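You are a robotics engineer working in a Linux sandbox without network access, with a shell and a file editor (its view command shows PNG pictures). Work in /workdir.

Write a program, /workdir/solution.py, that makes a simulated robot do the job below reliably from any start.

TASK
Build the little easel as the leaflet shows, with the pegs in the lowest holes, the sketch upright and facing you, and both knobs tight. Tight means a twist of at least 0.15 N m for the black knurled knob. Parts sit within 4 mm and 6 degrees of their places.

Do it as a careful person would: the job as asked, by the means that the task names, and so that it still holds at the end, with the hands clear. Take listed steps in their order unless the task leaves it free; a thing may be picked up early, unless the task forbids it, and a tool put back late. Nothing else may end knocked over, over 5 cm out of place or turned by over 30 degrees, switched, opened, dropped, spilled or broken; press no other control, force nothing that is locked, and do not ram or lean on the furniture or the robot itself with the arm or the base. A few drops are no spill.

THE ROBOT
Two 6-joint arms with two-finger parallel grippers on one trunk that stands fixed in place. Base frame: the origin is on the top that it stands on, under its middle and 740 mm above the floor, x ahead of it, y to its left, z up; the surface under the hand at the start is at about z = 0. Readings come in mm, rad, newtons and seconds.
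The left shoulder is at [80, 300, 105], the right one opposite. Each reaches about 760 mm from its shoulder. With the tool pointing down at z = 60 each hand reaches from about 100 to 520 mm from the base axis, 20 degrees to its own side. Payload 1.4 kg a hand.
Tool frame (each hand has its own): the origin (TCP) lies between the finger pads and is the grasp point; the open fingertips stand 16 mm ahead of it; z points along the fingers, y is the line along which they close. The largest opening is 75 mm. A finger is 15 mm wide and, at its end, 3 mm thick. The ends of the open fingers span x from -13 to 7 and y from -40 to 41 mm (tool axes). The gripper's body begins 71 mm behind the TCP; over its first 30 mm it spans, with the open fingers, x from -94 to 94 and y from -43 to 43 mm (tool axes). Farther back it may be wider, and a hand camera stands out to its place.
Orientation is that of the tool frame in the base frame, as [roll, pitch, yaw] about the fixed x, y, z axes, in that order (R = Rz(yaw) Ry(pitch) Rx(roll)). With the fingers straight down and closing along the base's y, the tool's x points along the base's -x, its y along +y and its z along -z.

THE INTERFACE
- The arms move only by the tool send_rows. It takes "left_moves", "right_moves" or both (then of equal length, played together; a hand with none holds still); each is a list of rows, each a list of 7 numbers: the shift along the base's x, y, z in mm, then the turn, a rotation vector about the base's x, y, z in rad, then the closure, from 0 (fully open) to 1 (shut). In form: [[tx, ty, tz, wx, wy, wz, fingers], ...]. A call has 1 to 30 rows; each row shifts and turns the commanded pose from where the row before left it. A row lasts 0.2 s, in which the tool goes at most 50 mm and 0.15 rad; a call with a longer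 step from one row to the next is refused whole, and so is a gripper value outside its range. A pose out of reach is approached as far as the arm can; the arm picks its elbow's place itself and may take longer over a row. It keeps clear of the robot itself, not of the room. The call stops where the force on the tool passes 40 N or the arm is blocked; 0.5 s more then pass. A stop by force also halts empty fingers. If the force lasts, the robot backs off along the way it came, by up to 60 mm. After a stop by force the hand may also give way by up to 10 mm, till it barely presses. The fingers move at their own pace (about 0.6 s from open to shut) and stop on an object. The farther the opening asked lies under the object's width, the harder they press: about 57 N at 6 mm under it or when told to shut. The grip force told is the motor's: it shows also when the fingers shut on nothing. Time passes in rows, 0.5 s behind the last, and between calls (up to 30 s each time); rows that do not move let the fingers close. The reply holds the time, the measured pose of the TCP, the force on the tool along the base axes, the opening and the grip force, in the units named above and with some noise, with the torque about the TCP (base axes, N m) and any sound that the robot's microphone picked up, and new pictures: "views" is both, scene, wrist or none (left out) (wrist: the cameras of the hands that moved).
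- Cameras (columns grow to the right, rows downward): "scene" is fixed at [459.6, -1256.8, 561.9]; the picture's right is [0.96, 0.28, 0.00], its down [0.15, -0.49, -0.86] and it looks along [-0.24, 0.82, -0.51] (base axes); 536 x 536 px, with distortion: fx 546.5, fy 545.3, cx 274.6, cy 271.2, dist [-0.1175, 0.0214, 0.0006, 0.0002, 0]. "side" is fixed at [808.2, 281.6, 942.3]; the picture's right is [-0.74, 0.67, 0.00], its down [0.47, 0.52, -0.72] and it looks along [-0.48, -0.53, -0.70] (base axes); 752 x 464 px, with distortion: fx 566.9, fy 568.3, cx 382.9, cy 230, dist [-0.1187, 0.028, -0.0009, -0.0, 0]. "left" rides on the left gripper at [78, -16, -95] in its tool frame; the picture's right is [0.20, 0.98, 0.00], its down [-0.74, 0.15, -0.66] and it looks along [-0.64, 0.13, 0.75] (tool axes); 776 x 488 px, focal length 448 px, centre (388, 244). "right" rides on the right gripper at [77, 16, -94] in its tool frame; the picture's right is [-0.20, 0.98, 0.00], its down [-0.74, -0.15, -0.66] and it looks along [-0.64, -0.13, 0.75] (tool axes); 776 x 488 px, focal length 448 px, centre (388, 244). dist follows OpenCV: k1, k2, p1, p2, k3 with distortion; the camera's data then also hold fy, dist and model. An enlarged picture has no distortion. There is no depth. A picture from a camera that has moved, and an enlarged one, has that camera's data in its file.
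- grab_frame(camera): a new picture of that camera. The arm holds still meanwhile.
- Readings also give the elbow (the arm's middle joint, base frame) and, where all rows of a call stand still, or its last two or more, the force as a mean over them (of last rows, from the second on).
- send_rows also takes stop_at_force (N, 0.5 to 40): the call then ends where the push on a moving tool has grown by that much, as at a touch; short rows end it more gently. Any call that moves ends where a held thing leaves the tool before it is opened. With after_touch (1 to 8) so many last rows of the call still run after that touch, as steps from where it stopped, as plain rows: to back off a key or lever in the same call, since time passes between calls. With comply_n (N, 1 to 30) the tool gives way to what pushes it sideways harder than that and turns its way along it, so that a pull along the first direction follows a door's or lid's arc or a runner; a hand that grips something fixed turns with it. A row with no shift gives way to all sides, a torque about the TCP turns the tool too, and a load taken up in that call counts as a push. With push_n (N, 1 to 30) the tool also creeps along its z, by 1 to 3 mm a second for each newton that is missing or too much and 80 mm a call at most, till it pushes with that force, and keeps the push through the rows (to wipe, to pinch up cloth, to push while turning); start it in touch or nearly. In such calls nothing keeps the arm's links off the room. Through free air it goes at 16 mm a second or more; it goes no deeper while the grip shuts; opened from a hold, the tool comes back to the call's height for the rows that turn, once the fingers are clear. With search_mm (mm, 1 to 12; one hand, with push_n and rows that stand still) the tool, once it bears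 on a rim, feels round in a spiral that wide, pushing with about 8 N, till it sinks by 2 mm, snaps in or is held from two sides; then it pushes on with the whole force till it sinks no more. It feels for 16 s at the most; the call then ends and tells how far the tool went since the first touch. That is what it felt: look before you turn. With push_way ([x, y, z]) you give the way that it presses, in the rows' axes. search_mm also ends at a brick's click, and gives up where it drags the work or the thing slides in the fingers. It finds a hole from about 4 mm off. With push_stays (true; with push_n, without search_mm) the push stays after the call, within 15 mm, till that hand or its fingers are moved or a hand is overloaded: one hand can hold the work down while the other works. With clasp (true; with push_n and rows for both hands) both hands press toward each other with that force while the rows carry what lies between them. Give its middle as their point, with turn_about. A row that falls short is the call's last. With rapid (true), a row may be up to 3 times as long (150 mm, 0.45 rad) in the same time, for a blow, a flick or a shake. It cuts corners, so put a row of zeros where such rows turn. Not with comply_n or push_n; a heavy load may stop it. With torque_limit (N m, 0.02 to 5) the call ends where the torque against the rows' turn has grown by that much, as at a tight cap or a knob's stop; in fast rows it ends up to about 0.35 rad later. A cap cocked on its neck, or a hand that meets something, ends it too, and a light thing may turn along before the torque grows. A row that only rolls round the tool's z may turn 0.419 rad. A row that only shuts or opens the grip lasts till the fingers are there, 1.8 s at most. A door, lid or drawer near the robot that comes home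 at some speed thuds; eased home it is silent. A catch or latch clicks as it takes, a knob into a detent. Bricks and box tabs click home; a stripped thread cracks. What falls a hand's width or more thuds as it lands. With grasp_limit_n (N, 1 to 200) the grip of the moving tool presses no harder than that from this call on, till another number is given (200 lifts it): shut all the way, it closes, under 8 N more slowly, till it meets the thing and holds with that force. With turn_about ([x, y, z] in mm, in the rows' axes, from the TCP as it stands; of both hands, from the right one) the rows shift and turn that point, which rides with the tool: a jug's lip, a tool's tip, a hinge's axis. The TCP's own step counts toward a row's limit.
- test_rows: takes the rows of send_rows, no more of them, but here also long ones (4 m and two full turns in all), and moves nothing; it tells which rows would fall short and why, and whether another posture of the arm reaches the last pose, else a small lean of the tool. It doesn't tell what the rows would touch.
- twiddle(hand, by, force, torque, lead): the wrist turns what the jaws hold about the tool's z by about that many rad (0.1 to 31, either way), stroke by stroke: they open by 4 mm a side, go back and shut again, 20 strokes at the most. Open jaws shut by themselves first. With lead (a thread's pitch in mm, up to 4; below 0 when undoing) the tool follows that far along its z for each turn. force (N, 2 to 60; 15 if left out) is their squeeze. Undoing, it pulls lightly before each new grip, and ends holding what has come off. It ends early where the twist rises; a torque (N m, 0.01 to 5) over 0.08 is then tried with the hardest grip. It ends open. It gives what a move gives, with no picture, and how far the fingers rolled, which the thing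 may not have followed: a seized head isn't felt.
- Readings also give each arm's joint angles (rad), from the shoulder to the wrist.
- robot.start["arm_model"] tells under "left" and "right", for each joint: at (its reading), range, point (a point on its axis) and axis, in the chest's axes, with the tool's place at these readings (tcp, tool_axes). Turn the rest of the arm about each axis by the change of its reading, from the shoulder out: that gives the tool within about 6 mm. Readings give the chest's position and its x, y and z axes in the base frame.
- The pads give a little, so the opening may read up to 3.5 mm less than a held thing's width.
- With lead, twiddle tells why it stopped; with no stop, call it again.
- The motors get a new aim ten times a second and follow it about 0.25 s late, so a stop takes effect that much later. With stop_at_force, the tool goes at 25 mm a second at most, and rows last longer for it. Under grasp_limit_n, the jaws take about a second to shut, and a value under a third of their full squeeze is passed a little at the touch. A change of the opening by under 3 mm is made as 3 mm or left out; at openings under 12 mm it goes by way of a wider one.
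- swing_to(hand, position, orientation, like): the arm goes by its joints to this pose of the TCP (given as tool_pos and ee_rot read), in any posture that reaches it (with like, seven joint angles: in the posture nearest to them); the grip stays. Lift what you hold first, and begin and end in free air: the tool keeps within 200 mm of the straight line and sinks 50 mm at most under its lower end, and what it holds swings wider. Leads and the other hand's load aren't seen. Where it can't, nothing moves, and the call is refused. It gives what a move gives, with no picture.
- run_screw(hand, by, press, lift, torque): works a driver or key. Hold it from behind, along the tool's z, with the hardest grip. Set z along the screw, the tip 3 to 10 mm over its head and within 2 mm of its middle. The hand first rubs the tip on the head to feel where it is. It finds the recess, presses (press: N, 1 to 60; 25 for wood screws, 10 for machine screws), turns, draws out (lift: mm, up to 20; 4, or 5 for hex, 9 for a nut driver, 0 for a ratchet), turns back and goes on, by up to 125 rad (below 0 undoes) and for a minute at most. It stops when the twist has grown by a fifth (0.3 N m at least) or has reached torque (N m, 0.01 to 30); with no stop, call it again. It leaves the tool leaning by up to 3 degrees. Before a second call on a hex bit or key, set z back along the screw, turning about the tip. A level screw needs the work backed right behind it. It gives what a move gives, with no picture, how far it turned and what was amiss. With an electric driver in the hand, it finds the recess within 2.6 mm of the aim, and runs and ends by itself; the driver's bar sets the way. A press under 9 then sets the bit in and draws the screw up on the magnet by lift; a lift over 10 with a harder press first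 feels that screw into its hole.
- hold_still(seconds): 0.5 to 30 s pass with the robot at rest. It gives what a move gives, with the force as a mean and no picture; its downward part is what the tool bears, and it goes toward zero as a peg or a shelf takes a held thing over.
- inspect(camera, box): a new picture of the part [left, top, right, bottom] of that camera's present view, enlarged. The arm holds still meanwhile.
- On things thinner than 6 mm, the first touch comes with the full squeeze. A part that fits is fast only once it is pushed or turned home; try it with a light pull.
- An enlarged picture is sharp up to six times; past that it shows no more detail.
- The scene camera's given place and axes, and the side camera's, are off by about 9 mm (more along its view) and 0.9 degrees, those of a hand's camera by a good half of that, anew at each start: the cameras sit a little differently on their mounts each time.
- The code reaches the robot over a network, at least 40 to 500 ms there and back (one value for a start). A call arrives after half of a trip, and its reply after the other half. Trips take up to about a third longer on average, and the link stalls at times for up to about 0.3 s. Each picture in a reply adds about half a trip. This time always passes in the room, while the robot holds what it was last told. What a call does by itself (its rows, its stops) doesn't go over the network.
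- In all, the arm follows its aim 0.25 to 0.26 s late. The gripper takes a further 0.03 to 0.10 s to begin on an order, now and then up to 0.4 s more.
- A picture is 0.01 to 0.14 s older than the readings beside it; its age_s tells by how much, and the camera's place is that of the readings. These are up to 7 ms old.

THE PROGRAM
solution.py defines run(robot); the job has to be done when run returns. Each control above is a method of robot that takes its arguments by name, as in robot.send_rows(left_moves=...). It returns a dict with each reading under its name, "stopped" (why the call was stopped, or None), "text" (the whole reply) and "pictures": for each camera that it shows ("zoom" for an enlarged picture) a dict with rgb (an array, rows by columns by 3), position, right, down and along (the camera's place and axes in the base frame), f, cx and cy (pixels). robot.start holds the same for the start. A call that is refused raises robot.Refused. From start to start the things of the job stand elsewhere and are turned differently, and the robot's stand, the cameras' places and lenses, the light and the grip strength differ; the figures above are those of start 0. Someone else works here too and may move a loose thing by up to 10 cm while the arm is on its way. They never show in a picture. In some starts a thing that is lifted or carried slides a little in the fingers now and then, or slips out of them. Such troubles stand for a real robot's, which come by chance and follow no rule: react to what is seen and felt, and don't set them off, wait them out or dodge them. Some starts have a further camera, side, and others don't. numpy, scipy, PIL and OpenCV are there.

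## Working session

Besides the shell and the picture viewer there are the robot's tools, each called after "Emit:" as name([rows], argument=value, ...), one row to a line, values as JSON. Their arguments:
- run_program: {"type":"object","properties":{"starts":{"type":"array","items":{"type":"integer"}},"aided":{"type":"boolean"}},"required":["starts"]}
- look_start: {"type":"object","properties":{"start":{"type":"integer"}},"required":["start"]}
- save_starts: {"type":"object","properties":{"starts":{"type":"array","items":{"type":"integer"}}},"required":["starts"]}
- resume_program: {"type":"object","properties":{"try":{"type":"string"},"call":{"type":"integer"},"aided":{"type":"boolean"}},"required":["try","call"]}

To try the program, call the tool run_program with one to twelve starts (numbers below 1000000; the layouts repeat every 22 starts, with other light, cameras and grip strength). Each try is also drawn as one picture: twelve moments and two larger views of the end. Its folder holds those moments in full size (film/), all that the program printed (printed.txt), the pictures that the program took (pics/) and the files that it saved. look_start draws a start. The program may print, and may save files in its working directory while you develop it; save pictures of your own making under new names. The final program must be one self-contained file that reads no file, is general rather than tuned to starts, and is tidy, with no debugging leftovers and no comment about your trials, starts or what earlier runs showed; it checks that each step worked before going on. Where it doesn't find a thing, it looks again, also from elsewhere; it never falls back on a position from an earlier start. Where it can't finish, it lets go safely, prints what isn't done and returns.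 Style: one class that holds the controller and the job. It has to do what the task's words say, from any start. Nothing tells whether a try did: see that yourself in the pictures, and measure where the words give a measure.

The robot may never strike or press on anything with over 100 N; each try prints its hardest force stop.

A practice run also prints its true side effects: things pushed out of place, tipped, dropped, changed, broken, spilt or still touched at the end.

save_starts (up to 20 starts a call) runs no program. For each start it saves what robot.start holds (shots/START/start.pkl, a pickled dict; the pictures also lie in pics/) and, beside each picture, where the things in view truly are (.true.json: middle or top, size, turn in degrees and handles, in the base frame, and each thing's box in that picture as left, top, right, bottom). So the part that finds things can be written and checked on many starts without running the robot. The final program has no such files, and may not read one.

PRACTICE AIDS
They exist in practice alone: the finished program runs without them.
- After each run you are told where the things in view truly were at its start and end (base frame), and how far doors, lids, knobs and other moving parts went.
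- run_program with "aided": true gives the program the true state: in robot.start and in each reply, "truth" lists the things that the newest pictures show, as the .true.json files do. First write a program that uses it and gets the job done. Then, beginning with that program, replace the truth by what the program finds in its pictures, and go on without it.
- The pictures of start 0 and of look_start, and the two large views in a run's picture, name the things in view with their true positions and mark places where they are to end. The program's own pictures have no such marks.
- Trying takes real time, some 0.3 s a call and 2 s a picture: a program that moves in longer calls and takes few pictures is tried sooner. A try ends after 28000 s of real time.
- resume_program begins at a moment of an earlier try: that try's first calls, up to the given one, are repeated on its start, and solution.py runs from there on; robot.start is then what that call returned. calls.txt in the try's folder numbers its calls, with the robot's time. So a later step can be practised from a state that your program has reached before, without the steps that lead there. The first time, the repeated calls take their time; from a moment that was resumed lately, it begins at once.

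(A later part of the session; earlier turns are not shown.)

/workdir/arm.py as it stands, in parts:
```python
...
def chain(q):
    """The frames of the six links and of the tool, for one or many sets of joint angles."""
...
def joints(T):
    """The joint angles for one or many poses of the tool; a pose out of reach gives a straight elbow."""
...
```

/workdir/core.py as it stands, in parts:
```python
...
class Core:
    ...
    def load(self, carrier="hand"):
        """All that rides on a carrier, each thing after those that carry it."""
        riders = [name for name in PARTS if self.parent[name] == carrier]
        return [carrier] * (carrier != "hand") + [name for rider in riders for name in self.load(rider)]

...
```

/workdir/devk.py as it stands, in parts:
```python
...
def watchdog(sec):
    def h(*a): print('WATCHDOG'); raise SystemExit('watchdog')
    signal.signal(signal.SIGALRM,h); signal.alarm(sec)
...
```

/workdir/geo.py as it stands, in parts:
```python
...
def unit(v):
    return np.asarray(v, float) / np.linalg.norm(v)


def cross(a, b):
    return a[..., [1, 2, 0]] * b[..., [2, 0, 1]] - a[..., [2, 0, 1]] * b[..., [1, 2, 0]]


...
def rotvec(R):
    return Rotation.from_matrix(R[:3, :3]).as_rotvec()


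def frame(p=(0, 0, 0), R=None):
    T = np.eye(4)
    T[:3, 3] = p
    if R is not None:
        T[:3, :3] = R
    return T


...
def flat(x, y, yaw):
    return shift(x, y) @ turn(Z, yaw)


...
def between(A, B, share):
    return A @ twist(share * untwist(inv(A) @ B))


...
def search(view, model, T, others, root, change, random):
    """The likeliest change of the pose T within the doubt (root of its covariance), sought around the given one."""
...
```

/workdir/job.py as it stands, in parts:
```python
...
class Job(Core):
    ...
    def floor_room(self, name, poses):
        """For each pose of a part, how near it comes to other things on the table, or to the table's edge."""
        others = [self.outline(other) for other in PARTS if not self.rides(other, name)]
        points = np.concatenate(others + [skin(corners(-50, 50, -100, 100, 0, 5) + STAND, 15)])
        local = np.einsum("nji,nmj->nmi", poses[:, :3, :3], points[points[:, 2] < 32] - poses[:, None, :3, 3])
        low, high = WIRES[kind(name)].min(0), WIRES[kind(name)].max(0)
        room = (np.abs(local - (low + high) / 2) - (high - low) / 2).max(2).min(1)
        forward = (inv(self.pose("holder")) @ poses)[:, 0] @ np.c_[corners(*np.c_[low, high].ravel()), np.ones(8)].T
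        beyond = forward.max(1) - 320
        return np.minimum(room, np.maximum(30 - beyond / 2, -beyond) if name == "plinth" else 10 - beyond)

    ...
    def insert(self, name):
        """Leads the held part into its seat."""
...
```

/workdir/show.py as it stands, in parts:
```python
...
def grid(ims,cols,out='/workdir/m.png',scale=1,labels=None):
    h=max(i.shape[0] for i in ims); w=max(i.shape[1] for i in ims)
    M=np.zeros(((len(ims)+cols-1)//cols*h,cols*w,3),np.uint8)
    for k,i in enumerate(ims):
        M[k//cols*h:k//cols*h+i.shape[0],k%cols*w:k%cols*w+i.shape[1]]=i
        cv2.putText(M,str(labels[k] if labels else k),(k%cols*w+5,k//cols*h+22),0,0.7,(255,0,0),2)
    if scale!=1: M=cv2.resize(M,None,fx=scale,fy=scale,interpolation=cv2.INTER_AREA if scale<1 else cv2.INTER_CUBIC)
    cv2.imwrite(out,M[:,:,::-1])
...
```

```bash
cd /workdir; grep "== CK" runs/025_start25/log.txt; grep "== CK" runs/025_start27/log.txt; ls runs | tail -12; cat fake.py; cat show.py
```

```text
== CK survey call 42 t 116 real 208 send 108 grab 41
== CK cal call 50 t 138 real 244 send 124 grab 46 insp 6
== CK trough call 78 t 173 real 309 send 162 grab 55 insp 18
== CK upright1 call 138 t 266 real 480 send 271 grab 77 insp 40
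== CK upright2 call 183 t 341 real 641 send 382 grab 95 insp 60
== CK brace1 call 240 t 441 real 855 send 529 grab 119 insp 79
== CK brace2 call 294 t 548 real 1061 send 667 grab 140 insp 97
== CK peg1 call 340 t 640 real 1240 send 783 grab 160 insp 116
== CK peg2 call 395 t 734 real 1440 send 922 grab 183 insp 137
== CK ledge call 456 t 837 real 1666 send 1063 grab 205 insp 173
== CK sketch call 494 t 903 real 1814 send 1166 grab 220 insp 189
== CK clamp call 544 t 998 real 1994 send 1287 grab 237 insp 210
== CK rail call 576 t 1049 real 2102 send 1351 grab 248 insp 230
== CK knob2 call 627 t 1119 real 2253 send 1444 grab 266 insp 254
== CK knob1 call 674 t 1184 real 2394 send 1531 grab 282 insp 277
== CK face0 call 707 t 1258 real 2548 send 1611 grab 316 insp 284
== CK face0 call 788 t 1432 real 2906 send 1823 grab 361 insp 334
== CK survey call 12 t 40 real 74 send 37 grab 14
== CK cal call 20 t 64 real 116 send 53 grab 21 insp 7
== CK trough call 61 t 134 real 241 send 131 grab 40 insp 27
== CK upright1 call 114 t 240 real 408 send 241 grab 61 insp 47
== CK upright2 call 158 t 321 real 567 send 347 grab 81 insp 69
== CK brace1 call 201 t 405 real 734 send 454 grab 103 insp 88
== CK brace2 call 255 t 511 real 929 send 580 grab 126 insp 109
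== CK peg1 call 301 t 620 real 1117 send 705 grab 146 insp 129
== CK peg2 call 379 t 764 real 1403 send 884 grab 187 insp 166
== CK ledge call 455 t 933 real 1736 send 1083 grab 228 insp 221
== CK sketch call 537 t 1082 real 2051 send 1289 grab 267 insp 259
== CK clamp call 590 t 1196 real 2238 send 1415 grab 287 insp 281
== CK rail call 627 t 1268 real 2383 send 1508 grab 305 insp 303
== CK knob2 call 673 t 1346 real 2563 send 1621 grab 330 insp 331
== CK knob1 call 747 t 1462 real 2850 send 1795 grab 375 insp 380
== CK face0 call 769 t 1525 real 3008 send 1890 grab 409 insp 387
024_start11
024_start14
024_start15
024_start3
024_start4
024_start5
024_start8
024_start9
025_start23
025_start25
025_start27
025_start30
"""Kinematics-only stand-in for the robot, to test planning code offline."""
from devk import *
class Fake:
    class Refused(Exception): pass
    def __init__(s,k):
        import json
        s.start=pickle.load(open(f'/workdir/shots/{k}/start.pkl','rb')); th={}
        for c in('scene','side','right','left'):
            f=f'/workdir/shots/{k}/pics/000_{c}.true.json'
            if os.path.exists(f):
                for t in json.load(open(f))['things']: th[t['name'],tuple(t['centre'])]=t
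        s.start['truth']=list(th.values()); s.r={k:v for k,v in s.start.items() if k not in('pictures','truth')}; s.r['text']=''
        s.T={h:frame(s.r[h+'_tool_pos'],Rotation.from_euler('xyz',s.r[h+'_ee_rot']).as_matrix()) for h in ['right']}; s.rows=0; s.pics=0
    def send_rows(s,**kw):
        for h in ['right']:
            rows=kw.get(h+'_moves',[]); assert len(rows)<=30
            for r in rows:
                assert np.linalg.norm(r[:3])<=50 and np.linalg.norm(r[3:6])<=.15,r
                s.T[h]=frame(s.T[h][:3,3]+r[:3],rot(r[3:6])@s.T[h][:3,:3]); s.r[h+'_gripper_width']=75*(1-r[6]); s.rows+=1
            s.r[h+'_tool_pos']=s.T[h][:3,3].round(1).tolist(); s.r[h+'_ee_rot']=Rotation.from_matrix(s.T[h][:3,:3]).as_euler('xyz').tolist()
        return dict(s.r)
    def grab_frame(s,camera,name=None):
        p=dict(s.start['pictures'][camera]); s.pics+=1
        if camera=='right':
            C=s.T[camera]@MOUNT; p.update(position=C[:3,3],right=C[:3,0],down=C[:3,1],along=C[:3,2],rgb=np.full_like(p['rgb'],100))
        return {'pictures':{name or camera:p},'stopped':None,'text':''}
    def inspect(s,camera,box): return s.grab_frame(camera,'zoom')
if __name__=='__main__':
    import solution
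    os.makedirs('/tmp/fk',exist_ok=True); os.chdir('/tmp/fk')
    for k in sys.argv[1:]:
        f=Fake(int(k)); t=time.time(); solution.run(f); print('start',k,'rows',f.rows,'pics',f.pics,'cpu %.0f'%(time.time()-t))
import pickle,sys,cv2,numpy as np
def load(run): return pickle.load(open(f'/workdir/runs/{run}/rec.pkl','rb'))
def grid(ims,cols,out='/workdir/m.png',scale=1,labels=None):
    h=max(i.shape[0] for i in ims); w=max(i.shape[1] for i in ims)
    M=np.zeros(((len(ims)+cols-1)//cols*h,cols*w,3),np.uint8)
    for k,i in enumerate(ims):
        M[k//cols*h:k//cols*h+i.shape[0],k%cols*w:k%cols*w+i.shape[1]]=i
        cv2.putText(M,str(labels[k] if labels else k),(k%cols*w+5,k//cols*h+22),0,0.7,(255,0,0),2)
    if scale!=1: M=cv2.resize(M,None,fx=scale,fy=scale,interpolation=cv2.INTER_AREA if scale<1 else cv2.INTER_CUBIC)
    cv2.imwrite(out,M[:,:,::-1])
from geo import *
def draw(view,items,im=None,col=(255,0,0),k=1):
    if im is None: im=cv2.resize(view['rgb'],None,fx=k,fy=k,interpolation=cv2.INTER_CUBIC)
    for it in items:
        model,T=it[:2]; others=it[2] if len(it)>2 else ()
        m,h,_=visible_pieces(view,model,T,others)
        for a,b in zip(pixels(view,apply(T,m-h*.5)),pixels(view,apply(T,m+h*.5))):
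            cv2.line(im,tuple((((a+.5)*k-.5)*16).round().astype(int)),tuple((((b+.5)*k-.5)*16).round().astype(int)),col,1,cv2.LINE_AA,4)
    return im
def rectify(view,T,x0,x1,y0,y1,z,k=5):
    xs=np.arange(x0,x1,1/k);ys=np.arange(y0,y1,1/k)
    G=np.stack(np.broadcast_arrays(xs[:,None],ys[None,:],z),-1)
    uv=pixels(view,apply(T,G)).astype(np.float32)
    return cv2.remap(view['rgb'],uv,None,cv2.INTER_CUBIC)
```

```bash
cd /workdir; grep -n -B3 -A3 "out of reach" runs/025_start23/log.txt runs/025_start30/log.txt | cut -c1-420 | head -60; grep -l "out of reach" runs/*/log.txt
```

```text
runs/025_start23/log.txt-801-   see right peg 1: share 0.00 n 0 odds 0.0 d [ 0. -0.  0.] [0. 0. 0.]
runs/025_start23/log.txt-802-   see right peg 2: share 0.00 n 0 odds 0.0 d [ 0. -0. -0.] [0. 0. 0.]
runs/025_start23/log.txt-803-#79 t177 r 5r [  3.2  -4.4 -39. ] [-0.6  0.8 -1.5] c0.46  -> [ 185.3 -301.7   91.1] F [0.3 0.5 2.1] T [0.04 0.07 0.08] w 40.3 g 0.0 
runs/025_start23/log.txt:804:   TEXT right hand out of reach, approached as far as the arm can: row 1 (row 1: the arm would meet the robot's body; short by 3.0 mm and 0.0 rad)
runs/025_start23/log.txt-805-#80 grab_frame {'camera': 'right'}
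runs/025_start23/log.txt-806-   see right plinth: share 0.99 n 92 odds 0.4 d [-0.1 -0.2 -0. ] [-0.  0. -0.]
runs/025_start23/log.txt-807-#81 t178 r 5r [  6.4  -2.8 -29.5] [-0.5 -0.  -0.8] c0.46  -> [ 186.7 -301.7   90.9] F [-0.6 -0.7  2.5] T [0.02 0.06 0.08] w 40.3 g 0.1 
runs/025_start23/log.txt:808:   TEXT right hand out of reach, approached as far as the arm can: row 1 (row 1: the arm would meet the robot's body; short by 10.0 mm and 0.0 rad)
runs/025_start23/log.txt-809-#82 t179 r 5r [  6.   -2.8 -29.5] [-0.5  0.1 -0.8] c0.46  -> [ 186.7 -301.7   90.9] F [0.9 0.1 1.5] T [-0.03  0.09  0.06] w 40.3 g 0.1 
runs/025_start23/log.txt:810:   TEXT right hand out of reach, approached as far as the arm can: row 1 (row 1: the arm would meet the robot's body; short by 10.0 mm and 0.0 rad)
runs/025_start23/log.txt-811-#83 t180 r 5r [  6.   -2.8 -29.5] [-0.5  0.1 -0.8] c0.46  -> [ 186.7 -301.7   90.8] F [-0.2  0.4  1.8] T [0.03 0.06 0.09] w 40.3 g 0.1 
runs/025_start23/log.txt:812:   TEXT right hand out of reach, approached as far as the arm can: row 1 (row 1: the arm would meet the robot's body; short by 10.0 mm and 0.0 rad)
runs/025_start23/log.txt-813-#84 t181 r 5r [  6.   -2.8 -29.4] [-0.5  0.1 -0.8] c0.46  -> [ 186.7 -301.7   90.8] F [-0.3 -0.1  1.4] T [0.07 0.07 0.07] w 40.3 g 0.0 
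runs/025_start23/log.txt:814:   TEXT right hand out of reach, approached as far as the arm can: row 1 (row 1: the arm would meet the robot's body; short by 10.0 mm and 0.0 rad)
runs/025_start23/log.txt-815-#85 t182 r 9r [ 10.2  -4.2 -51.1] [-0.7  0.1 -1. ] c0.46  -> [ 186.6 -301.7   90.8] F [-1.   0.8  1.9] T [0.04 0.08 0.08] w 40.3 g 0.0 
runs/025_start23/log.txt:816:   TEXT right hand out of reach, approached as far as the arm can: row 1 (row 1: the arm would meet the robot's body; short by 8.0 mm and 0.0 rad)
runs/025_start23/log.txt-817-#86 t183 r 5r [  7.7  -3.1 -38.3] [-0.5  0.1 -0.8] c0.46  -> [ 186.6 -301.7   90.7] F [0.  0.2 1.1] T [0.04 0.09 0.08] w 40.3 g 0.1 
runs/025_start23/log.txt:818:   TEXT right hand out of reach, approached as far as the arm can: row 1 (row 1: the arm would meet the robot's body; short by 13.0 mm and 0.0 rad)
runs/025_start23/log.txt-819-#87 t183 r 5r [  7.7  -3.1 -38.3] [-0.5  0.1 -0.8] c0.46  -> [ 186.6 -301.7   90.7] F [ 0.5 -0.2  1. ] T [0.   0.07 0.04] w 40.3 g 0.0 
runs/025_start23/log.txt:820:   TEXT right hand out of reach, approached as far as the arm can: row 1 (row 1: the arm would meet the robot's body; short by 14.0 mm and 0.0 rad)
runs/025_start23/log.txt-821-#88 t184 r 1r [0. 0. 0.] [0. 0. 0.] c1.00 {'grasp_limit_n': 200} -> [ 186.6 -301.8   90.6] F [-1.  -2.7 -0.1] T [0.02 0.03 0.08] w 0.0 g 36.2 
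runs/025_start23/log.txt-822-SAY setback: the fingers missed the plinth ['secure', 'secure', 'make_room', 'slide', 'shut']
runs/025_start23/log.txt-823-RECOVER
--
runs/025_start30/log.txt-1710-STEP upright 2
runs/025_start30/log.txt-1711-#200 t402 r 30r [ 28.1  75.6 -66.1] [-98.2  -3.8 115.7] c0.57  -> [ 222.  -391.5   65. ] F [ 0.5 -2.8  1.5] T [ 0.09 -0.05 -0.01] w 32.0 g 0.0 
runs/025_start30/log.txt-1712-#201 t404 r 14r [ 29.2 -22.5  -1.5] [-34.6  -4.5  44.8] c0.57  -> [ 225.1 -397.3   60.8] F [ 0.3 -4.1  2.6] T [ 0.15 -0.01  0.  ] w 32.0 g 0.0 
runs/025_start30/log.txt:1713:   TEXT right hand out of reach, approached as far as the arm can: row 3 (row 3: the arm would meet the robot's body; short by 3.0 mm and 0.105 rad)
runs/025_start30/log.txt-1714-#202 grab_frame {'camera': 'right'}
runs/025_start30/log.txt-1715-   see right holder: share 0.00 n 0 odds 0.0 d [ 0. -0. -0.] [0. 0. 0.]
runs/025_start30/log.txt-1716-   see right plinth: share 1.00 n 34 odds 1.2 d [-0.8 -1.2 -2.3] [-0.3  0.1  0.1]
--
runs/025_start30/log.txt-1729-   see right peg 1: share 0.00 n 0 odds 0.0 d [-0. -0.  0.] [0. 0. 0.]
runs/025_start30/log.txt-1730-   see right peg 2: share 0.00 n 0 odds 0.0 d [-0. -0.  0.] [0. 0. 0.]
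runs/025_start30/log.txt-1731-#203 t406 r 10r [ 39.4 -21.3 -30.5] [-27.7  -2.9  35.4] c0.57  -> [ 225.  -397.5   60.6] F [ 0.8 -2.8  1.5] T [ 0.09 -0.01  0.  ] w 32.0 g 0.0 
runs/025_start30/log.txt:1732:   TEXT right hand out of reach, approached as far as the arm can: row 1 (row 1: the arm would meet the robot's body; short by 7.0 mm and 0.105 rad)
runs/025_start30/log.txt-1733-#204 grab_frame {'camera': 'right'}
runs/025_start30/log.txt-1734-   see right plinth: share 1.00 n 34 odds 0.4 d [-0.   0.1 -0. ] [ 0. -0.  0.]
runs/025_start30/log.txt-1735-   see right upright 2: share 0.97 n 149 odds 1.1 d [0.3 0.  0.3] [0.  0.  0.1]
runs/025_start30/log.txt-1736-#205 t407 r 17r [ 52.  -22.2 -48. ] [-27.8  -2.8  35.3] c0.57  -> [ 225.6 -397.    60. ] F [ 0.1 -3.1  1.9] T [ 0.07 -0.03 -0.02] w 32.0 g 0.1 
runs/025_start30/log.txt:1737:   TEXT right hand out of reach, approached as far as the arm can: row 1 (row 1: the arm would meet the robot's body; short by 4.0 mm and 0.052 rad)
runs/025_start30/log.txt-1738-#206 t407 r 8r [ 38.7 -16.5 -36.1] [-20.6  -2.3  26.1] c0.57  -> [ 225.6 -397.    60. ] F [ 0.4 -3.6  1.6] T [0.18 0.2  0.04] w 32.0 g 0.1 
runs/025_start30/log.txt:1739:   TEXT right hand out of reach, approached as far as the arm can: row 1 (row 1: the arm would meet the robot's body; short by 9.0 mm and 0.105 rad)
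runs/025_start30/log.txt-1740-#207 t408 r 8r [ 38.7 -16.5 -36.1] [-20.6  -2.3  26.1] c0.57  -> [ 225.6 -397.    60. ] F [ 0.8 -3.8  1.2] T [0.17 0.19 0.08] w 32.0 g 0.2 
runs/025_start30/log.txt:1741:   TEXT right hand out of reach, approached as far as the arm can: row 1 (row 1: the arm would meet the robot's body; short by 9.0 mm and 0.105 rad)
runs/025_start30/log.txt-1742-#208 t409 r 1r [0. 0. 0.] [0. 0. 0.] c1.00 {'grasp_limit_n': 200} -> [ 225.2 -398.    59.8] F [ 2.4 -3.4  3.9] T [0.23 0.34 0.03] w 0.0 g 40.1 
runs/025_start30/log.txt-1743-SAY setback: the fingers missed the upright 2 ['secure', 'secure', 'mount_part', 'fetch', 'take', 'shut']
runs/025_start30/log.txt-1744-RECOVER
runs/025_start30/log.txt-1745-#209 t410 r 2r [0. 0. 0.] [0. 0. 0.] c1.00  -> [ 225.3 -398.    59.8] F [ 2.1 -2.9  2.3] T [0.25 0.38 0.11] w 0.0 g 40.3 
runs/025_start30/log.txt-1746-#210 t411 r 1r [0. 0. 0.] [0. 0. 0.] c0.89 {'grasp_limit_n': 200} -> [ 225.3 -398.1   59.6] F [-0.4  2.6 -0.3] T [ 0.06  0.06 -0.05] w 7.9 g 0.1 
runs/025_start30/log.txt-1747-#211 t412 r 9r [-27.9 126.4  79.6] [28.9  4.4 15.4] c1.00  -> [ 225.5 -398.1   60.5] F [ 1.7 -0.6  4.1] T [0.29 0.41 0.02] w 0.0 g 40.7 
runs/025_start30/log.txt:1748:   TEXT right hand out of reach, approached as far as the arm can: row 1 (row 1: the arm would meet the robot's body; short by 13.0 mm and 0.052 rad)
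runs/025_start30/log.txt-1749-#212 grab_frame {'camera': 'right'}
runs/025_start30/log.txt-1750-   see right upright 1: share 0.00 n 0 odds 0.0 d [-0. -0.  0.] [0. 0. 0.]
runs/025_start30/log.txt-1751-   see right plinth: share 1.00 n 34 odds 0.7 d [ 1.3 -0.5 -0.5] [ 0.   0.1 -0. ]
--
runs/025_start30/log.txt-2249-#352 t658 r 3r [ 1.   0.2 -0.5] [ 0.  -0.2  0. ] c0.57  -> [ 263.3 -277.8   77. ] F [-0.8 -2.   1.3] T [0.03 0.02 0.06] w 32.0 g 0.1 
runs/025_start30/log.txt-2250-#353 t659 r 1r [0. 0. 0.] [0. 0. 0.] c1.00 {'grasp_limit_n': 200} -> [ 263.4 -277.7   77.3] F [-1.2 -1.6  1.3] T [0.03 0.07 0.05] w 17.2 g 51.7 
runs/025_start30/log.txt-2251-#354 t662 r 22r [25.1 26.2 -0.8] [ -6.2  -1.  -47.1] c1.00  -> [ 268.5 -288.4   74.3] F [-1.9 -3.3  2.3] T [0.3  0.19 1.24] w 17.2 g 52.2 
runs/025_start30/log.txt:2252:   TEXT right hand out of reach, approached as far as the arm can: row 13 (row 13: the arm would meet the robot's body; short by 3.0 mm and 0.035 rad)
runs/019_start0/log.txt
runs/022_start0/log.txt
runs/025_start23/log.txt
runs/025_start25/log.txt
runs/025_start27/log.txt
runs/025_start30/log.txt
```

```bash
cd /workdir; cat > e3.py <<'EOF'
import sys; sys.path.insert(0,'/workdir')
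from devk import *
def run(robot):
    watchdog(420)
    st=robot.start; T0=frame(st['right_tool_pos'],Rotation.from_euler('xyz',st['right_ee_rot']).as_matrix())
    rng=np.random.default_rng(int(abs(st['pictures']['scene']['position'][0])*1000))
    q0=joints(T0); out=[]; t0=time.time()
    for it in range(6000):
        if len(out)>=260 or time.time()-t0>300: break
        pan=rng.uniform(-100,60); z=rng.choice([rng.uniform(10,110),rng.uniform(10,330)])
        d=unit(rng.normal(size=3)*[1,1,.5]+[0,0,-1.3]); 
        if d[2]>0.1: continue
        a=unit(cross(d,rng.normal(size=3))); R=np.c_[cross(a,d),a,d]
        rs=np.arange(400,40,-2.); Ts=np.array([flat(*STAND[:2],pan)@frame((r,0,z),R) for r in rs]); q=joints(Ts)
        ok=(np.minimum(q-LIMITS[0],LIMITS[1]-q).min(1)>0.03)&(np.abs(q[:,0]-np.radians(pan))<1.5)
        if not ok.any(): continue
        i0=np.argmax(ok); i1=i0+np.argmin(np.r_[ok[i0:],False])
        if i1-i0<30 or rs[i1-1]>240: continue
        i0=max(i0,i1-110)
        poses=list(chain(np.linspace(q0,q[i0],7)[1:])[:,6])+[Ts[i] for i in np.linspace(i0,i1-1,25).astype(int)[1:]]
        rows=[];A=T0
        for B in poses: rows.append([*map(float,B[:3,3]-A[:3,3]),*map(float,rotvec(B@inv(A))),0.5]); A=B
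        try: r=robot.test_rows(right_moves=rows)
        except robot.Refused as e: print('refused',e); continue
        out.append((np.array(poses),r['text']))
        if len(out)<3: print({k:v for k,v in r.items() if k!='pictures'})
    pickle.dump(out,open('sc.pkl','wb')); print(len(out),time.time()-t0)
EOF
cp e3.py solution.py
```

```text
(no output)
```

Emit:
run_program(starts=[0,1], aided=true)

```text
start 0: the program ran to its end; ended at 28 s after 260 calls; force stops 0; side effects: none; picture: runs/026_start0/film.png
truly, at the start (base frame, mm): easel plinth middle [273.0, -285.0, 14.0], turned 92.0 degrees; easel upright middle [326.0, -451.0, 9.0], turned 82.0 degrees; easel brace middle [240.0, -95.0, 31.0], turned 90.0 degrees; ledge peg middle [245.0, -8.0, 31.0], turned 90.0 degrees; easel upright middle [334.0, -513.0, 9.0], turned 88.0 degrees; easel brace middle [240.0, -50.0, 31.0], turned 90.0 degrees; ledge peg middle [245.0, 36.0, 31.0], turned 90.0 degrees; dust trough middle [409.0, -305.0, 8.0], turned 84.0 degrees; easel ledge middle [186.0, -681.0, 12.0], turned 86.0 degrees; cornfield sketch middle [180.0, -30.0, 56.0], turned 90.0 degrees; dark clamp bar middle [284.0, -648.0, 10.0], turned 88.0 degrees; easel top rail middle [376.0, -685.0, 7.0], turned 75.0 degrees; black knurled knob middle [374.0, -96.0, 8.0], turned 114.0 degrees; black knurled knob middle [312.0, -52.0, 8.0], turned 95.0 degrees
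truly, at the end (base frame, mm): easel plinth middle [273.0, -285.0, 14.0], turned 92.0 degrees; easel upright middle [326.0, -451.0, 9.0], turned 82.0 degrees; easel brace middle [240.0, -95.0, 31.0], turned 90.0 degrees; ledge peg middle [245.0, -8.0, 31.0], turned 90.0 degrees; easel upright middle [334.0, -513.0, 9.0], turned 88.0 degrees; easel brace middle [240.0, -50.0, 31.0], turned 90.0 degrees; ledge peg middle [245.0, 36.0, 31.0], turned 90.0 degrees; dust trough middle [409.0, -305.0, 8.0], turned 84.0 degrees; easel ledge middle [186.0, -681.0, 12.0], turned 86.0 degrees; cornfield sketch middle [180.0, -30.0, 56.0], turned 90.0 degrees; dark clamp bar middle [284.0, -648.0, 10.0], turned 88.0 degrees; easel top rail middle [376.0, -685.0, 7.0], turned 75.0 degrees; black knurled knob middle [374.0, -96.0, 8.0], turned 114.0 degrees; black knurled knob middle [312.0, -52.0, 8.0], turned 95.0 degrees
, 8.0], 'size': [30.0, 30.0, 16.0], 'yaw': 95.0, 'tilt': 0, 'foot_top_z': [0.0, 16.0]}]}
{'stopped': None, 'text': "right hand would fall short: row 20, 21, 22, 23, 24, 25, 26, 27, 28, 29, 30 (row 20: the arm would meet the robot's body; short by 10.0 mm and 0.0 rad; no clear posture reaches the last pose from here)", 'right hand would fall short': "row 20, 21, 22, 23, 24, 25, 26, 27, 28, 29, 30 (row 20: the arm would meet the robot's body; short by 10.0 mm and 0.0 rad; no clear posture reaches the last pose from here)", 'truth': [{'name': 'easel plinth', 'centre': [273.0, -285.0, 14.0], 'size': [200.0, 153.0, 28.0], 'yaw': 92.0, 'tilt': 0, 'foot_top_z': [0.0, 28.0]}, {'name': 'easel upright', 'centre': [326.0, -451.0, 9.0], 'size': [18.0, 18.0, 234.0], 'yaw': 82.0, 'tilt': 90, 'foot_top_z': [0.0, 18.0]}, {'name': 'easel brace', 'centre': [240.0, -95.0, 31.0],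 'size': [8.0, 50.0, 46.0], 'yaw': 90.0, 'tilt': 0, 'foot_top_z': [8.0, 54.0]}, {'name': 'ledge peg', 'centre': [245.0, -8.0, 31.0], 'size': [18.0, 18.0, 55.0], 'yaw': 90.0, 'tilt': 0, 'foot_top_z': [3.0, 58.0]}, {'name': 'easel upright', 'centre': [334.0, -513.0, 9.0], 'size': [18.0, 18.0, 234.0], 'yaw': 88.0, 'tilt': 90, 'foot_top_z': [0.0, 18.0]}, {'name': 'easel brace', 'centre': [240.0, -50.0, 31.0], 'size': [8.0, 50.0, 46.0], 'yaw': 90.0, 'tilt': 0, 'foot_top_z': [8.0, 54.0]}, {'name': 'ledge peg', 'centre': [245.0, 36.0, 31.0], 'size': [18.0, 18.0, 55.0], 'yaw': 90.0, 'tilt': 0, 'foot_top_z': [3.0, 58.0]}, {'name': 'dust trough', 'centre': [409.0, -305.0, 8.0], 'size': [150.0, 34.0, 16.0], 'yaw': 84.0, 'tilt': 0, 'foot_top_z': [0.0, 16.0]}, {'name': 'easel ledge', 'centre': [186.0, -681.0, 12.0], 'size': [190.0, 51.0, 24.0], 'yaw': 86.0, 'tilt': 0, 'foot_top_z': [0.0, 24.0]}, {'name': 'cornfield sketch', 'centre': [180.0, -30.0, 56.0], 'size': [130.0, 6.0, 100.0], 'yaw': 90.0, 'tilt': 0, 'foot_top_z': [6.0, 106.0]}, {'name': 'dark clamp bar', 'centre': [284.0, -648.0, 10.0], 'size': [170.0, 48.0, 20.0], 'yaw': 88.0, 'tilt': 0, 'foot_top_z': [0.0, 20.0]}, {'name': 'easel top rail', 'centre': [376.0, -685.0, 7.0], 'size': [170.0, 26.0, 14.0], 'yaw': 75.0, 'tilt': 0, 'foot_top_z': [0.0, 14.0]}, {'name': 'black knurled knob', 'centre': [374.0, -96.0, 8.0], 'size': [30.0, 30.0, 16.0], 'yaw': 114.0, 'tilt': 0, 'foot_top_z': [0.0, 16.0]}, {'name': 'black knurled knob', 'centre': [312.0, -52.0, 8.0], 'size': [30.0, 30.0, 16.0], 'yaw': 95.0, 'tilt': 0, 'foot_top_z': [0.0, 16.0]}]}
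260 149.9878969192505

start 1: the program ran to its end; ended at 122 s after 260 calls; force stops 0; side effects: none; picture: runs/026_start1/film.png
truly, at the start (base frame, mm): easel plinth middle [247.0, -231.0, 14.0], turned 80.0 degrees; easel upright middle [350.0, -399.0, 9.0], turned 88.0 degrees; easel brace middle [290.0, -45.0, 31.0], turned 90.0 degrees; ledge peg middle [295.0, 42.0, 31.0], turned 90.0 degrees; easel upright middle [331.0, -449.0, 9.0], turned 95.0 degrees; easel brace middle [290.0, 0.0, 31.0], turned 90.0 degrees; ledge peg middle [295.0, 86.0, 31.0], turned 90.0 degrees; dust trough middle [426.0, -212.0, 8.0], turned 116.0 degrees; easel ledge middle [245.0, -591.0, 12.0], turned 85.0 degrees; cornfield sketch middle [230.0, 20.0, 56.0], turned 90.0 degrees; dark clamp bar middle [329.0, -591.0, 10.0], turned 83.0 degrees; easel top rail middle [497.0, -587.0, 7.0], turned 91.0 degrees; black knurled knob middle [407.0, -79.0, 8.0], turned 62.0 degrees; black knurled knob middle [485.0, -59.0, 8.0], turned 120.0 degrees
truly, at the end (base frame, mm): easel plinth middle [247.0, -231.0, 14.0], turned 80.0 degrees; easel upright middle [350.0, -399.0, 9.0], turned 88.0 degrees; easel brace middle [290.0, -45.0, 31.0], turned 90.0 degrees; ledge peg middle [295.0, 42.0, 31.0], turned 90.0 degrees; easel upright middle [331.0, -449.0, 9.0], turned 95.0 degrees; easel brace middle [290.0, 0.0, 31.0], turned 90.0 degrees; ledge peg middle [295.0, 86.0, 31.0], turned 90.0 degrees; dust trough middle [426.0, -212.0, 8.0], turned 116.0 degrees; easel ledge middle [245.0, -591.0, 12.0], turned 85.0 degrees; cornfield sketch middle [230.0, 20.0, 56.0], turned 90.0 degrees; dark clamp bar middle [329.0, -591.0, 10.0], turned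 83.0 degrees; easel top rail middle [497.0, -587.0, 7.0], turned 91.0 degrees; black knurled knob middle [407.0, -79.0, 8.0], turned 62.0 degrees; black knurled knob middle [485.0, -59.0, 8.0], turned 120.0 degrees
', 'centre': [485.0, -59.0, 8.0], 'size': [30.0, 30.0, 16.0], 'yaw': 120.0, 'tilt': 0, 'foot_top_z': [0.0, 16.0]}]}
{'stopped': None, 'text': "right hand would fall short: row 23, 24, 25, 26, 27, 28, 29, 30 (row 23: the arm would meet the robot's body; short by 6.0 mm and 0.0 rad; no clear posture reaches the last pose from here)", 'right hand would fall short': "row 23, 24, 25, 26, 27, 28, 29, 30 (row 23: the arm would meet the robot's body; short by 6.0 mm and 0.0 rad; no clear posture reaches the last pose from here)", 'truth': [{'name': 'easel plinth', 'centre': [247.0, -231.0, 14.0], 'size': [200.0, 153.0, 28.0], 'yaw': 80.0, 'tilt': 0, 'foot_top_z': [0.0, 28.0]}, {'name': 'easel upright', 'centre': [350.0, -399.0, 9.0], 'size': [18.0, 18.0, 234.0], 'yaw': 88.0, 'tilt': 90, 'foot_top_z': [0.0, 18.0]}, {'name': 'easel brace', 'centre': [290.0, -45.0, 31.0], 'size': [8.0, 50.0, 46.0], 'yaw': 90.0, 'tilt': 0, 'foot_top_z': [8.0, 54.0]}, {'name': 'ledge peg', 'centre': [295.0, 42.0, 31.0], 'size': [18.0, 18.0, 55.0], 'yaw': 90.0, 'tilt': 0, 'foot_top_z': [3.0, 58.0]}, {'name': 'easel upright', 'centre': [331.0, -449.0, 9.0], 'size': [18.0, 18.0, 234.0], 'yaw': 95.0, 'tilt': 90, 'foot_top_z': [0.0, 18.0]}, {'name': 'easel brace', 'centre': [290.0, 0.0, 31.0], 'size': [8.0, 50.0, 46.0], 'yaw': 90.0, 'tilt': 0, 'foot_top_z': [8.0, 54.0]}, {'name': 'ledge peg', 'centre': [295.0, 86.0, 31.0], 'size': [18.0, 18.0, 55.0], 'yaw': 90.0, 'tilt': 0, 'foot_top_z': [3.0, 58.0]}, {'name': 'dust trough', 'centre': [426.0, -212.0, 8.0], 'size': [150.0, 34.0, 16.0], 'yaw': 116.0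, 'tilt': 0, 'foot_top_z': [0.0, 16.0]}, {'name': 'easel ledge', 'centre': [245.0, -591.0, 12.0], 'size': [190.0, 51.0, 24.0], 'yaw': 85.0, 'tilt': 0, 'foot_top_z': [0.0, 24.0]}, {'name': 'cornfield sketch', 'centre': [230.0, 20.0, 56.0], 'size': [130.0, 6.0, 100.0], 'yaw': 90.0, 'tilt': 0, 'foot_top_z': [6.0, 106.0]}, {'name': 'dark clamp bar', 'centre': [329.0, -591.0, 10.0], 'size': [170.0, 48.0, 20.0], 'yaw': 83.0, 'tilt': 0, 'foot_top_z': [0.0, 20.0]}, {'name': 'easel top rail', 'centre': [497.0, -587.0, 7.0], 'size': [170.0, 26.0, 14.0], 'yaw': 91.0, 'tilt': 0, 'foot_top_z': [0.0, 14.0]}, {'name': 'black knurled knob', 'centre': [407.0, -79.0, 8.0], 'size': [30.0, 30.0, 16.0], 'yaw': 62.0, 'tilt': 0, 'foot_top_z': [0.0, 16.0]}, {'name': 'black knurled knob', 'centre': [485.0, -59.0, 8.0], 'size': [30.0, 30.0, 16.0], 'yaw': 120.0, 'tilt': 0, 'foot_top_z': [0.0, 16.0]}]}
260 229.23156595230103
```

```bash
cd /workdir; cp drv.py solution.py; cat > t_sc.py <<'EOF'
from devk import *
import re,collections
D=[x for r in('0','1') for x in pickle.load(open(f'runs/026_start{r}/sc.pkl','rb'))]
print(collections.Counter(re.sub(r'[\d.]+,? ?','',t)[:130] for p,t in D).most_common(9))
free=[];edge=[]
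for P,t in D:
    m=re.search(r"\(row (\d+): ([^;]*); short by ([\d.]+) mm and ([\d.]+)",t)
    if not m: free+=list(P[5:]); continue
    i=int(m[1])-1
    free+=list(P[5:i])
    if 'body' in m[2] and i>5: edge.append(between(P[i],P[i-1],min(1,float(m[3])/gap(P[i],P[i-1])[0])))
free=np.array(free);edge=np.array(edge); pickle.dump((free,edge),open('sc.pkl','wb')); print(len(free),len(edge))
q=joints(edge); F=chain(q)
def dist(F,sel,k):
    pts=np.concatenate([p+Y*s*37.5/2 for l,s,_,p in [ARM[i] for i in sel]]); W=np.einsum('nij,mj->nmi',F[:,6,:3,:3],pts)+F[:,6,None,:3,3]
    return W
out=[]
for n,sel in dict(cam=[0,1],body=[2,3],fing=[7,8,9,10]).items():
    W=dist(F,sel,0)-STAND
    r=np.hypot(W[...,0],W[...,1]); 
    out.append(np.hypot(r,np.clip(W[...,2]-105,0,None)).min(1))
    L=np.einsum('nji,nmj->nmi',F[:,1,:3,:3],W+STAND-F[:,1,None,:3,3]); out.append(np.sqrt(L[...,0]**2+L[...,1]**2+(L[...,2]-L[...,2].clip(0,264))**2).min(1))
out=np.array(out).T
for a,b,T in list(zip(np.degrees(q),out,edge))[:70]: print(a.round(0),b.round(0),round(np.hypot(*(T[:2,3]-STAND[:2]))),T[2,3].round())
EOF
python3 t_sc.py
```

```text
[("right hand would fall short: row (row : the arm would meet the robot's body; short by mm and rad; no clear posture reaches the las", 410), ('every row is in reach', 110)]
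9346 396
[ -2. -26. 142.  73.  68.  64.] [ 61.  48. 112.  91. 125. 109.] 176 121.0
[-22.  27. 127.  77.  16. -48.] [169. 124. 136. 109. 104. 105.] 132 28.0
[ -1.   2. 137.  70.  -4. -31.] [76. 46. 95. 75. 65. 72.] 86 31.0
[ 23. -42. 142.  74.  22.  53.] [84. 73. 62. 48. 64. 48.] 98 74.0
[-68. -23. 145.  59.  -6. -45.] [76. 67. 86. 66. 91. 72.] 124 28.0
[-41.  12. 131.  69.  13. -41.] [134. 103. 126. 105. 112. 104.] 138 26.0
[-25. -20. 152.  48.  48.  38.] [ 45.  54.  98.  82. 115. 101.] 159 31.0
[-67. -18. 140.  76. -32.  -1.] [94. 39. 75. 57. 76. 58.] 112 85.0
[-24. -38. 142.  65. -15. -63.] [100.  89.  84.  65.  88.  68.] 136 66.0
[  38.   19.  137.   76.   19. -105.] [170. 152.  87.  68.  77.  62.] 134 14.0
[-96.  -4. 130.  84.  -4.   9.] [119.  48. 113.  85.  63.  51.] 81 88.0
[   6.  -39.  134.   83.  -11. -101.] [146. 130.  97.  81.  83.  65.] 119 101.0
[-43.  24. 146.  64.  72. -46.] [165. 104. 115. 108. 124. 126.] 216 83.0
[ 59. -58. 147.  66.  18. -64.] [119. 108.  82.  67.  84.  69.] 148 104.0
[-77. -45. 158.  66. -56.   7.] [68. 48. 43. 35. 68. 62.] 147 86.0
[ 55. -38. 151.  61.  32.  61.] [89. 71. 62. 43. 72. 55.] 123 35.0
[-23.  -1. 134.  81.   1.  15.] [103.  46.  99.  74.  49.  48.] 65 70.0
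[-91. -29. 137.  76. -20.  34.] [135. 111.  87.  69.  81.  65.] 122 98.0
[ -6. -52. 151.  58.   9.  86.] [121. 104.  85.  67.  91.  72.] 157 60.0
[-21. -27. 139.  72.  -8. -40.] [72. 54. 78. 60. 74. 55.] 98 64.0
[-102.    8.  130.   82.    4.   61.] [158. 131. 111.  83.  68.  68.] 96 53.0
[-91.  -9. 143.  54. -15.   5.] [ 59.  42. 115. 100. 116. 106.] 130 15.0
[-77. -59. 147.  74. -48. -85.] [70. 52. 61. 50. 69. 57.] 139 103.0
[-86. -32. 148.  52. -17. -69.] [124. 108. 104.  84. 112.  92.] 166 33.0
[-60.   3. 131.  70.  25.  55.] [127. 111. 124. 103. 118. 104.] 134 32.0
[ -9. -36. 141.  66.  -4. -35.] [59. 48. 83. 65. 87. 68.] 121 68.0
[ -6.   6. 146.  67.  37. -49.] [134. 109.  91.  79.  88.  81.] 148 53.0
[-35. -35. 146.  63.   7.  79.] [130. 111.  90.  71.  92.  72.] 138 46.0
[-76. -33. 149.  69. -49.   7.] [95. 53. 66. 51. 76. 63.] 145 98.0
[-47.  37. 131.  78. -12. -20.] [100.  31. 113.  98.  37.  83.] 58 26.0
[-55. -16. 153.  14.  44.   3.] [ 95.  94. 161. 138. 195. 178.] 244 29.0
[ 59. -60. 172.  16.  26.  -1.] [ 50.  81.  67.  54. 142. 130.] 202 24.0
[-22. -10. 134.  78.   5. -21.] [92. 34. 95. 72. 65. 56.] 87 72.0
[ 88. -65. 135.  82.   6. -74.] [136. 127.  88.  79.  76.  64.] 109 144.0
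[-52.  -9. 131.  81.   2.  36.] [130.  98. 105.  78.  73.  60.] 96 79.0
[ 14. -50. 145.  67.   6.  31.] [70. 63. 62. 46. 67. 49.] 106 69.0
[-55.  17. 141.  68. -26.  20.] [120.  82.  80.  65.  73.  68.] 105 33.0
[-42.   3. 132.  73.  -9. -14.] [ 85.  31. 121. 100.  88.  91.] 98 46.0
[  5. -40. 144.  69.   9.  34.] [73. 65. 65. 49. 68. 50.] 96 61.0
[-46. -10. 144.  63.  -2. -42.] [72. 63. 76. 57. 69. 62.] 93 16.0
[ 65.  -1. 127.  78. -10. -77.] [167. 148. 134. 111. 113. 102.] 140 54.0
[-30.  18. 129.  78. -28. -17.] [ 99.  32. 125. 108.  96. 101.] 116 52.0
[ 11. -43. 149.  52.  -7.  17.] [ 59.  51.  92.  73. 103.  83.] 146 50.0
[ 27.  11. 131.  73. -24. -13.] [ 86.  31. 127. 109.  97. 105.] 115 42.0
[ -7. -27. 147.  74.  51. 109.] [119. 100.  79.  60.  84.  67.] 146 61.0
[ -7. -24. 143.  67. -26.  97.] [162. 145.  88.  68.  89.  71.] 179 73.0
[ -8. -57. 168.  42.  31. -80.] [101.  85.  65.  48.  96.  92.] 180 41.0
[ 12. -44. 149.  63. -26.  89.] [140. 126.  86.  67.  91.  71.] 175 92.0
[-15. -43. 166.  43.  59. -63.] [ 98.  85.  65.  50. 104.  95.] 186 88.0
[ 35.  -1. 134.  59.  21.   5.] [ 72.  42. 149. 131. 144. 135.] 156 30.0
[ 60. -32. 146.  54.  43.  36.] [ 62.  51. 110.  95. 122. 106.] 168 68.0
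[  5.  11. 134.  75. -11. -31.] [ 83.  40. 104.  81.  62.  74.] 76 35.0
[-42.  38. 138.  70. -29.   2.] [98. 47. 75. 77. 62. 81.] 92 23.0
[-16.  -0. 140.  86. -35.  39.] [140. 111.  92.  71.  84.  68.] 134 109.0
[-34. -29. 137.  84.  31.  72.] [99. 87. 76. 56. 69. 54.] 96 86.0
[ 44. -17. 158.  60.  40. -51.] [96. 80. 63. 52. 68. 66.] 143 46.0
[-95.  -0. 156.  44. -46.  57.] [129. 112.  95.  83. 101. 102.] 172 23.0
[ 73. -30. 139.  57.  24.  20.] [ 57.  42. 132. 115. 138. 120.] 164 76.0
[-75.  -4. 147.  52. -24.  50.] [145. 127. 105.  88. 108.  96.] 152 12.0
[ 57. -28. 163.  20.  45.  -7.] [ 43.  58. 113.  94. 140. 136.] 194 19.0
[ 34.  -1. 141.  84.  46. -77.] [166. 140.  78.  60.  78.  62.] 182 113.0
[-95.  -9. 129.  83. -24.  -9.] [112.  32. 113.  91.  92.  75.] 108 102.0
[ 36. -36. 134.  80.   1.  65.] [142. 124.  93.  76.  80.  62.] 110 101.0
[ 28.  22. 133.  70.   4.  -1.] [ 83.  30. 119. 105.  61.  99.] 78 14.0
[-51.  11. 135.  64.  23. -53.] [162. 133. 131. 113. 127. 115.] 159 24.0
[ 28. -40. 138.  49.  -5.  -8.] [ 58.  43. 153. 137. 162. 143.] 195 106.0
[ 21. -32. 137.  85. -31. -74.] [75. 65. 72. 52. 65. 51.] 93 90.0
[ 12. -60. 133.  75.   9. -11.] [68. 27. 96. 86. 91. 74.] 102 142.0
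[-35.  12. 135.  76.   1.  57.] [145. 123.  97.  75.  57.  65.] 84 31.0
[-64. -37. 147.  64.   6. 103.] [137. 119.  88.  69.  90.  70.] 150 47.0
```

```bash
cd /workdir; cat > t_sc2.py <<'EOF'
from devk import *
from scipy.optimize import least_squares
free,edge=pickle.load(open('sc.pkl','rb'))
qe=joints(edge); print(np.percentile(np.degrees(qe[:,2]),[0,1,5,25,50,75,100]))
qf=joints(free); qf=qf[np.degrees(qf[:,2])>112]; print(len(qf))
import glob
for r in sorted(glob.glob('runs/025*')):
    q=[]
    with open(r+'/raw.pkl','rb') as f:
        while f.peek(1):
            x=pickle.load(f)[3]
            if 'right_joint angles' in x: q.append(joints(frame(x['right_tool_pos'],Rotation.from_euler('xyz',x['right_ee_rot']).as_matrix()))[2])
    print(r,np.percentile(np.degrees(q),[50,75,90,95,99]).round(0))
Fe,Ff=chain(qe),chain(qf[::2])
def d(p,F):
    K=(len(p)-6)//5; S=p[6:].reshape(K,5)
    W=np.einsum('nij,mj->nmi',F[:,6,:3,:3],S[:,:3])+F[:,6,None,:3,3]
    B=W-STAND-[p[0],p[1],0]
    a=np.sqrt(B[...,0]**2+B[...,1]**2+np.clip(B[...,2]-p[2],0,None)**2)-S[:,3]
    L=np.einsum('nji,nmj->nmi',F[:,1,:3,:3],W-F[:,1,None,:3,3])-[p[3],0,0]
    b=np.sqrt(L[...,0]**2+L[...,1]**2+(L[...,2]-L[...,2].clip(p[4],264))**2)-S[:,3]+p[5]
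    return np.minimum(a,b).min(1)
rng=np.random.default_rng(0); best=None
for K in (4,5,6,7):
  bk=None
  for it in range(5):
    S=np.array([[83,16,-103,50,0],[-44,0,-140,110,0],[-44,0,-90,100,0],[-10,0,-20,70,0],[-44,30,-90,90,0],[-44,-30,-90,90,0],[-44,0,-200,90,0]],float)[:K]; S[:,:4]+=rng.normal(size=(K,4))*12
    p0=np.r_[0,0,60,0,0,10,S.ravel()]
    r=least_squares(lambda p:np.r_[d(p,Fe),np.minimum(d(p,Ff),0),(p-p0)*.01],p0,loss='soft_l1',f_scale=2,max_nfev=40)
    if bk is None or r.cost<bk.cost: bk=r
  p=bk.x; print(K,round(bk.cost),np.percentile(d(p,Fe),[0,1,5,50,95,99,100]).round(1),p[:6].round(0)); print(p[6:].reshape(-1,5)[:,:4].round(0))
EOF
timeout 400 python3 t_sc2.py
```

```text
(no output)
```

```bash
cd /workdir; sed -i 's/for K in (4,5,6,7):/for K in (4,6):/; s/for it in range(5):/for it in range(2):/; s/qf\[::2\]/qf[::5]/; s/max_nfev=40/max_nfev=25/' t_sc2.py; export OMP_NUM_THREADS=1 OPENBLAS_NUM_THREADS=1; time timeout 150 python3 -u t_sc2.py
```

```text
[116.38 119.61 128.55 134.1  138.96 147.06 172.43]
7467
runs/025_start23 [118. 123. 130. 135. 148.]
runs/025_start25 [105. 121. 135. 146. 156.]
runs/025_start27 [ 96. 122. 131. 138. 149.]
runs/025_start30 [117. 131. 141. 146. 152.]
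4 3375 [-17.9 -10.5  -8.2   0.9  15.3  23.1  34.8] [ -4.  -7.  45. 150.  18. 121.]
[[ -13.    5. -158.  132.]
 [ -46.    3. -191.  134.]
 [ -44.   -1. -148.  131.]
 [ -33.   -0. -100.  133.]]
6 3610 [-30.1 -17.2  -8.9   0.5  19.3  33.5  52.6] [-14. -54.  32.  16.  -4.  27.]
[[  72.   16. -121.   84.]
 [ -32.   -4. -153.   89.]
 [ -55.    0.  -72.  124.]
 [  -5.  -42.   -7.   72.]
 [ -19.   27.  -56.  104.]
 [  -8.  -46.  -71.   82.]]
real	0m33.283s
user	0m32.965s
sys	0m0.201s
```

```bash
cd /workdir; cat > t_sc3.py <<'EOF'
from devk import *
from show import grid
free,edge=pickle.load(open('sc.pkl','rb'))
q=joints(np.r_[free,edge]); q=q[np.degrees(q[:,2])>116]; F=chain(q)
ims=[]
for sel in ([0,1],[2,3],[7,8,9,10]):
    pts=np.concatenate([p+Y*s*37.5/2 for l,s,_,p in [ARM[i] for i in sel]])[::3]
    W=(np.einsum('nij,mj->nmi',F[:,6,:3,:3],pts)+F[:,6,None,:3,3]).reshape(-1,3)-STAND
    for z0,z1 in ((-20,20),(20,45),(45,75),(75,130)):
        P=W[(W[:,2]>z0)&(W[:,2]<z1)&(np.abs(W[:,:2]).max(1)<190)]
        im=np.zeros((380,380,3),np.uint8); im[(189-P[:,1]).astype(int),(190+P[:,0]).astype(int)]=255
        for k in range(-150,151,50): im[190+k,:,1]=120; im[:,190+k,1]=120
        ims.append(im)
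grid(ims,4)
EOF
python3 t_sc3.py
```

```text
(no output)
```

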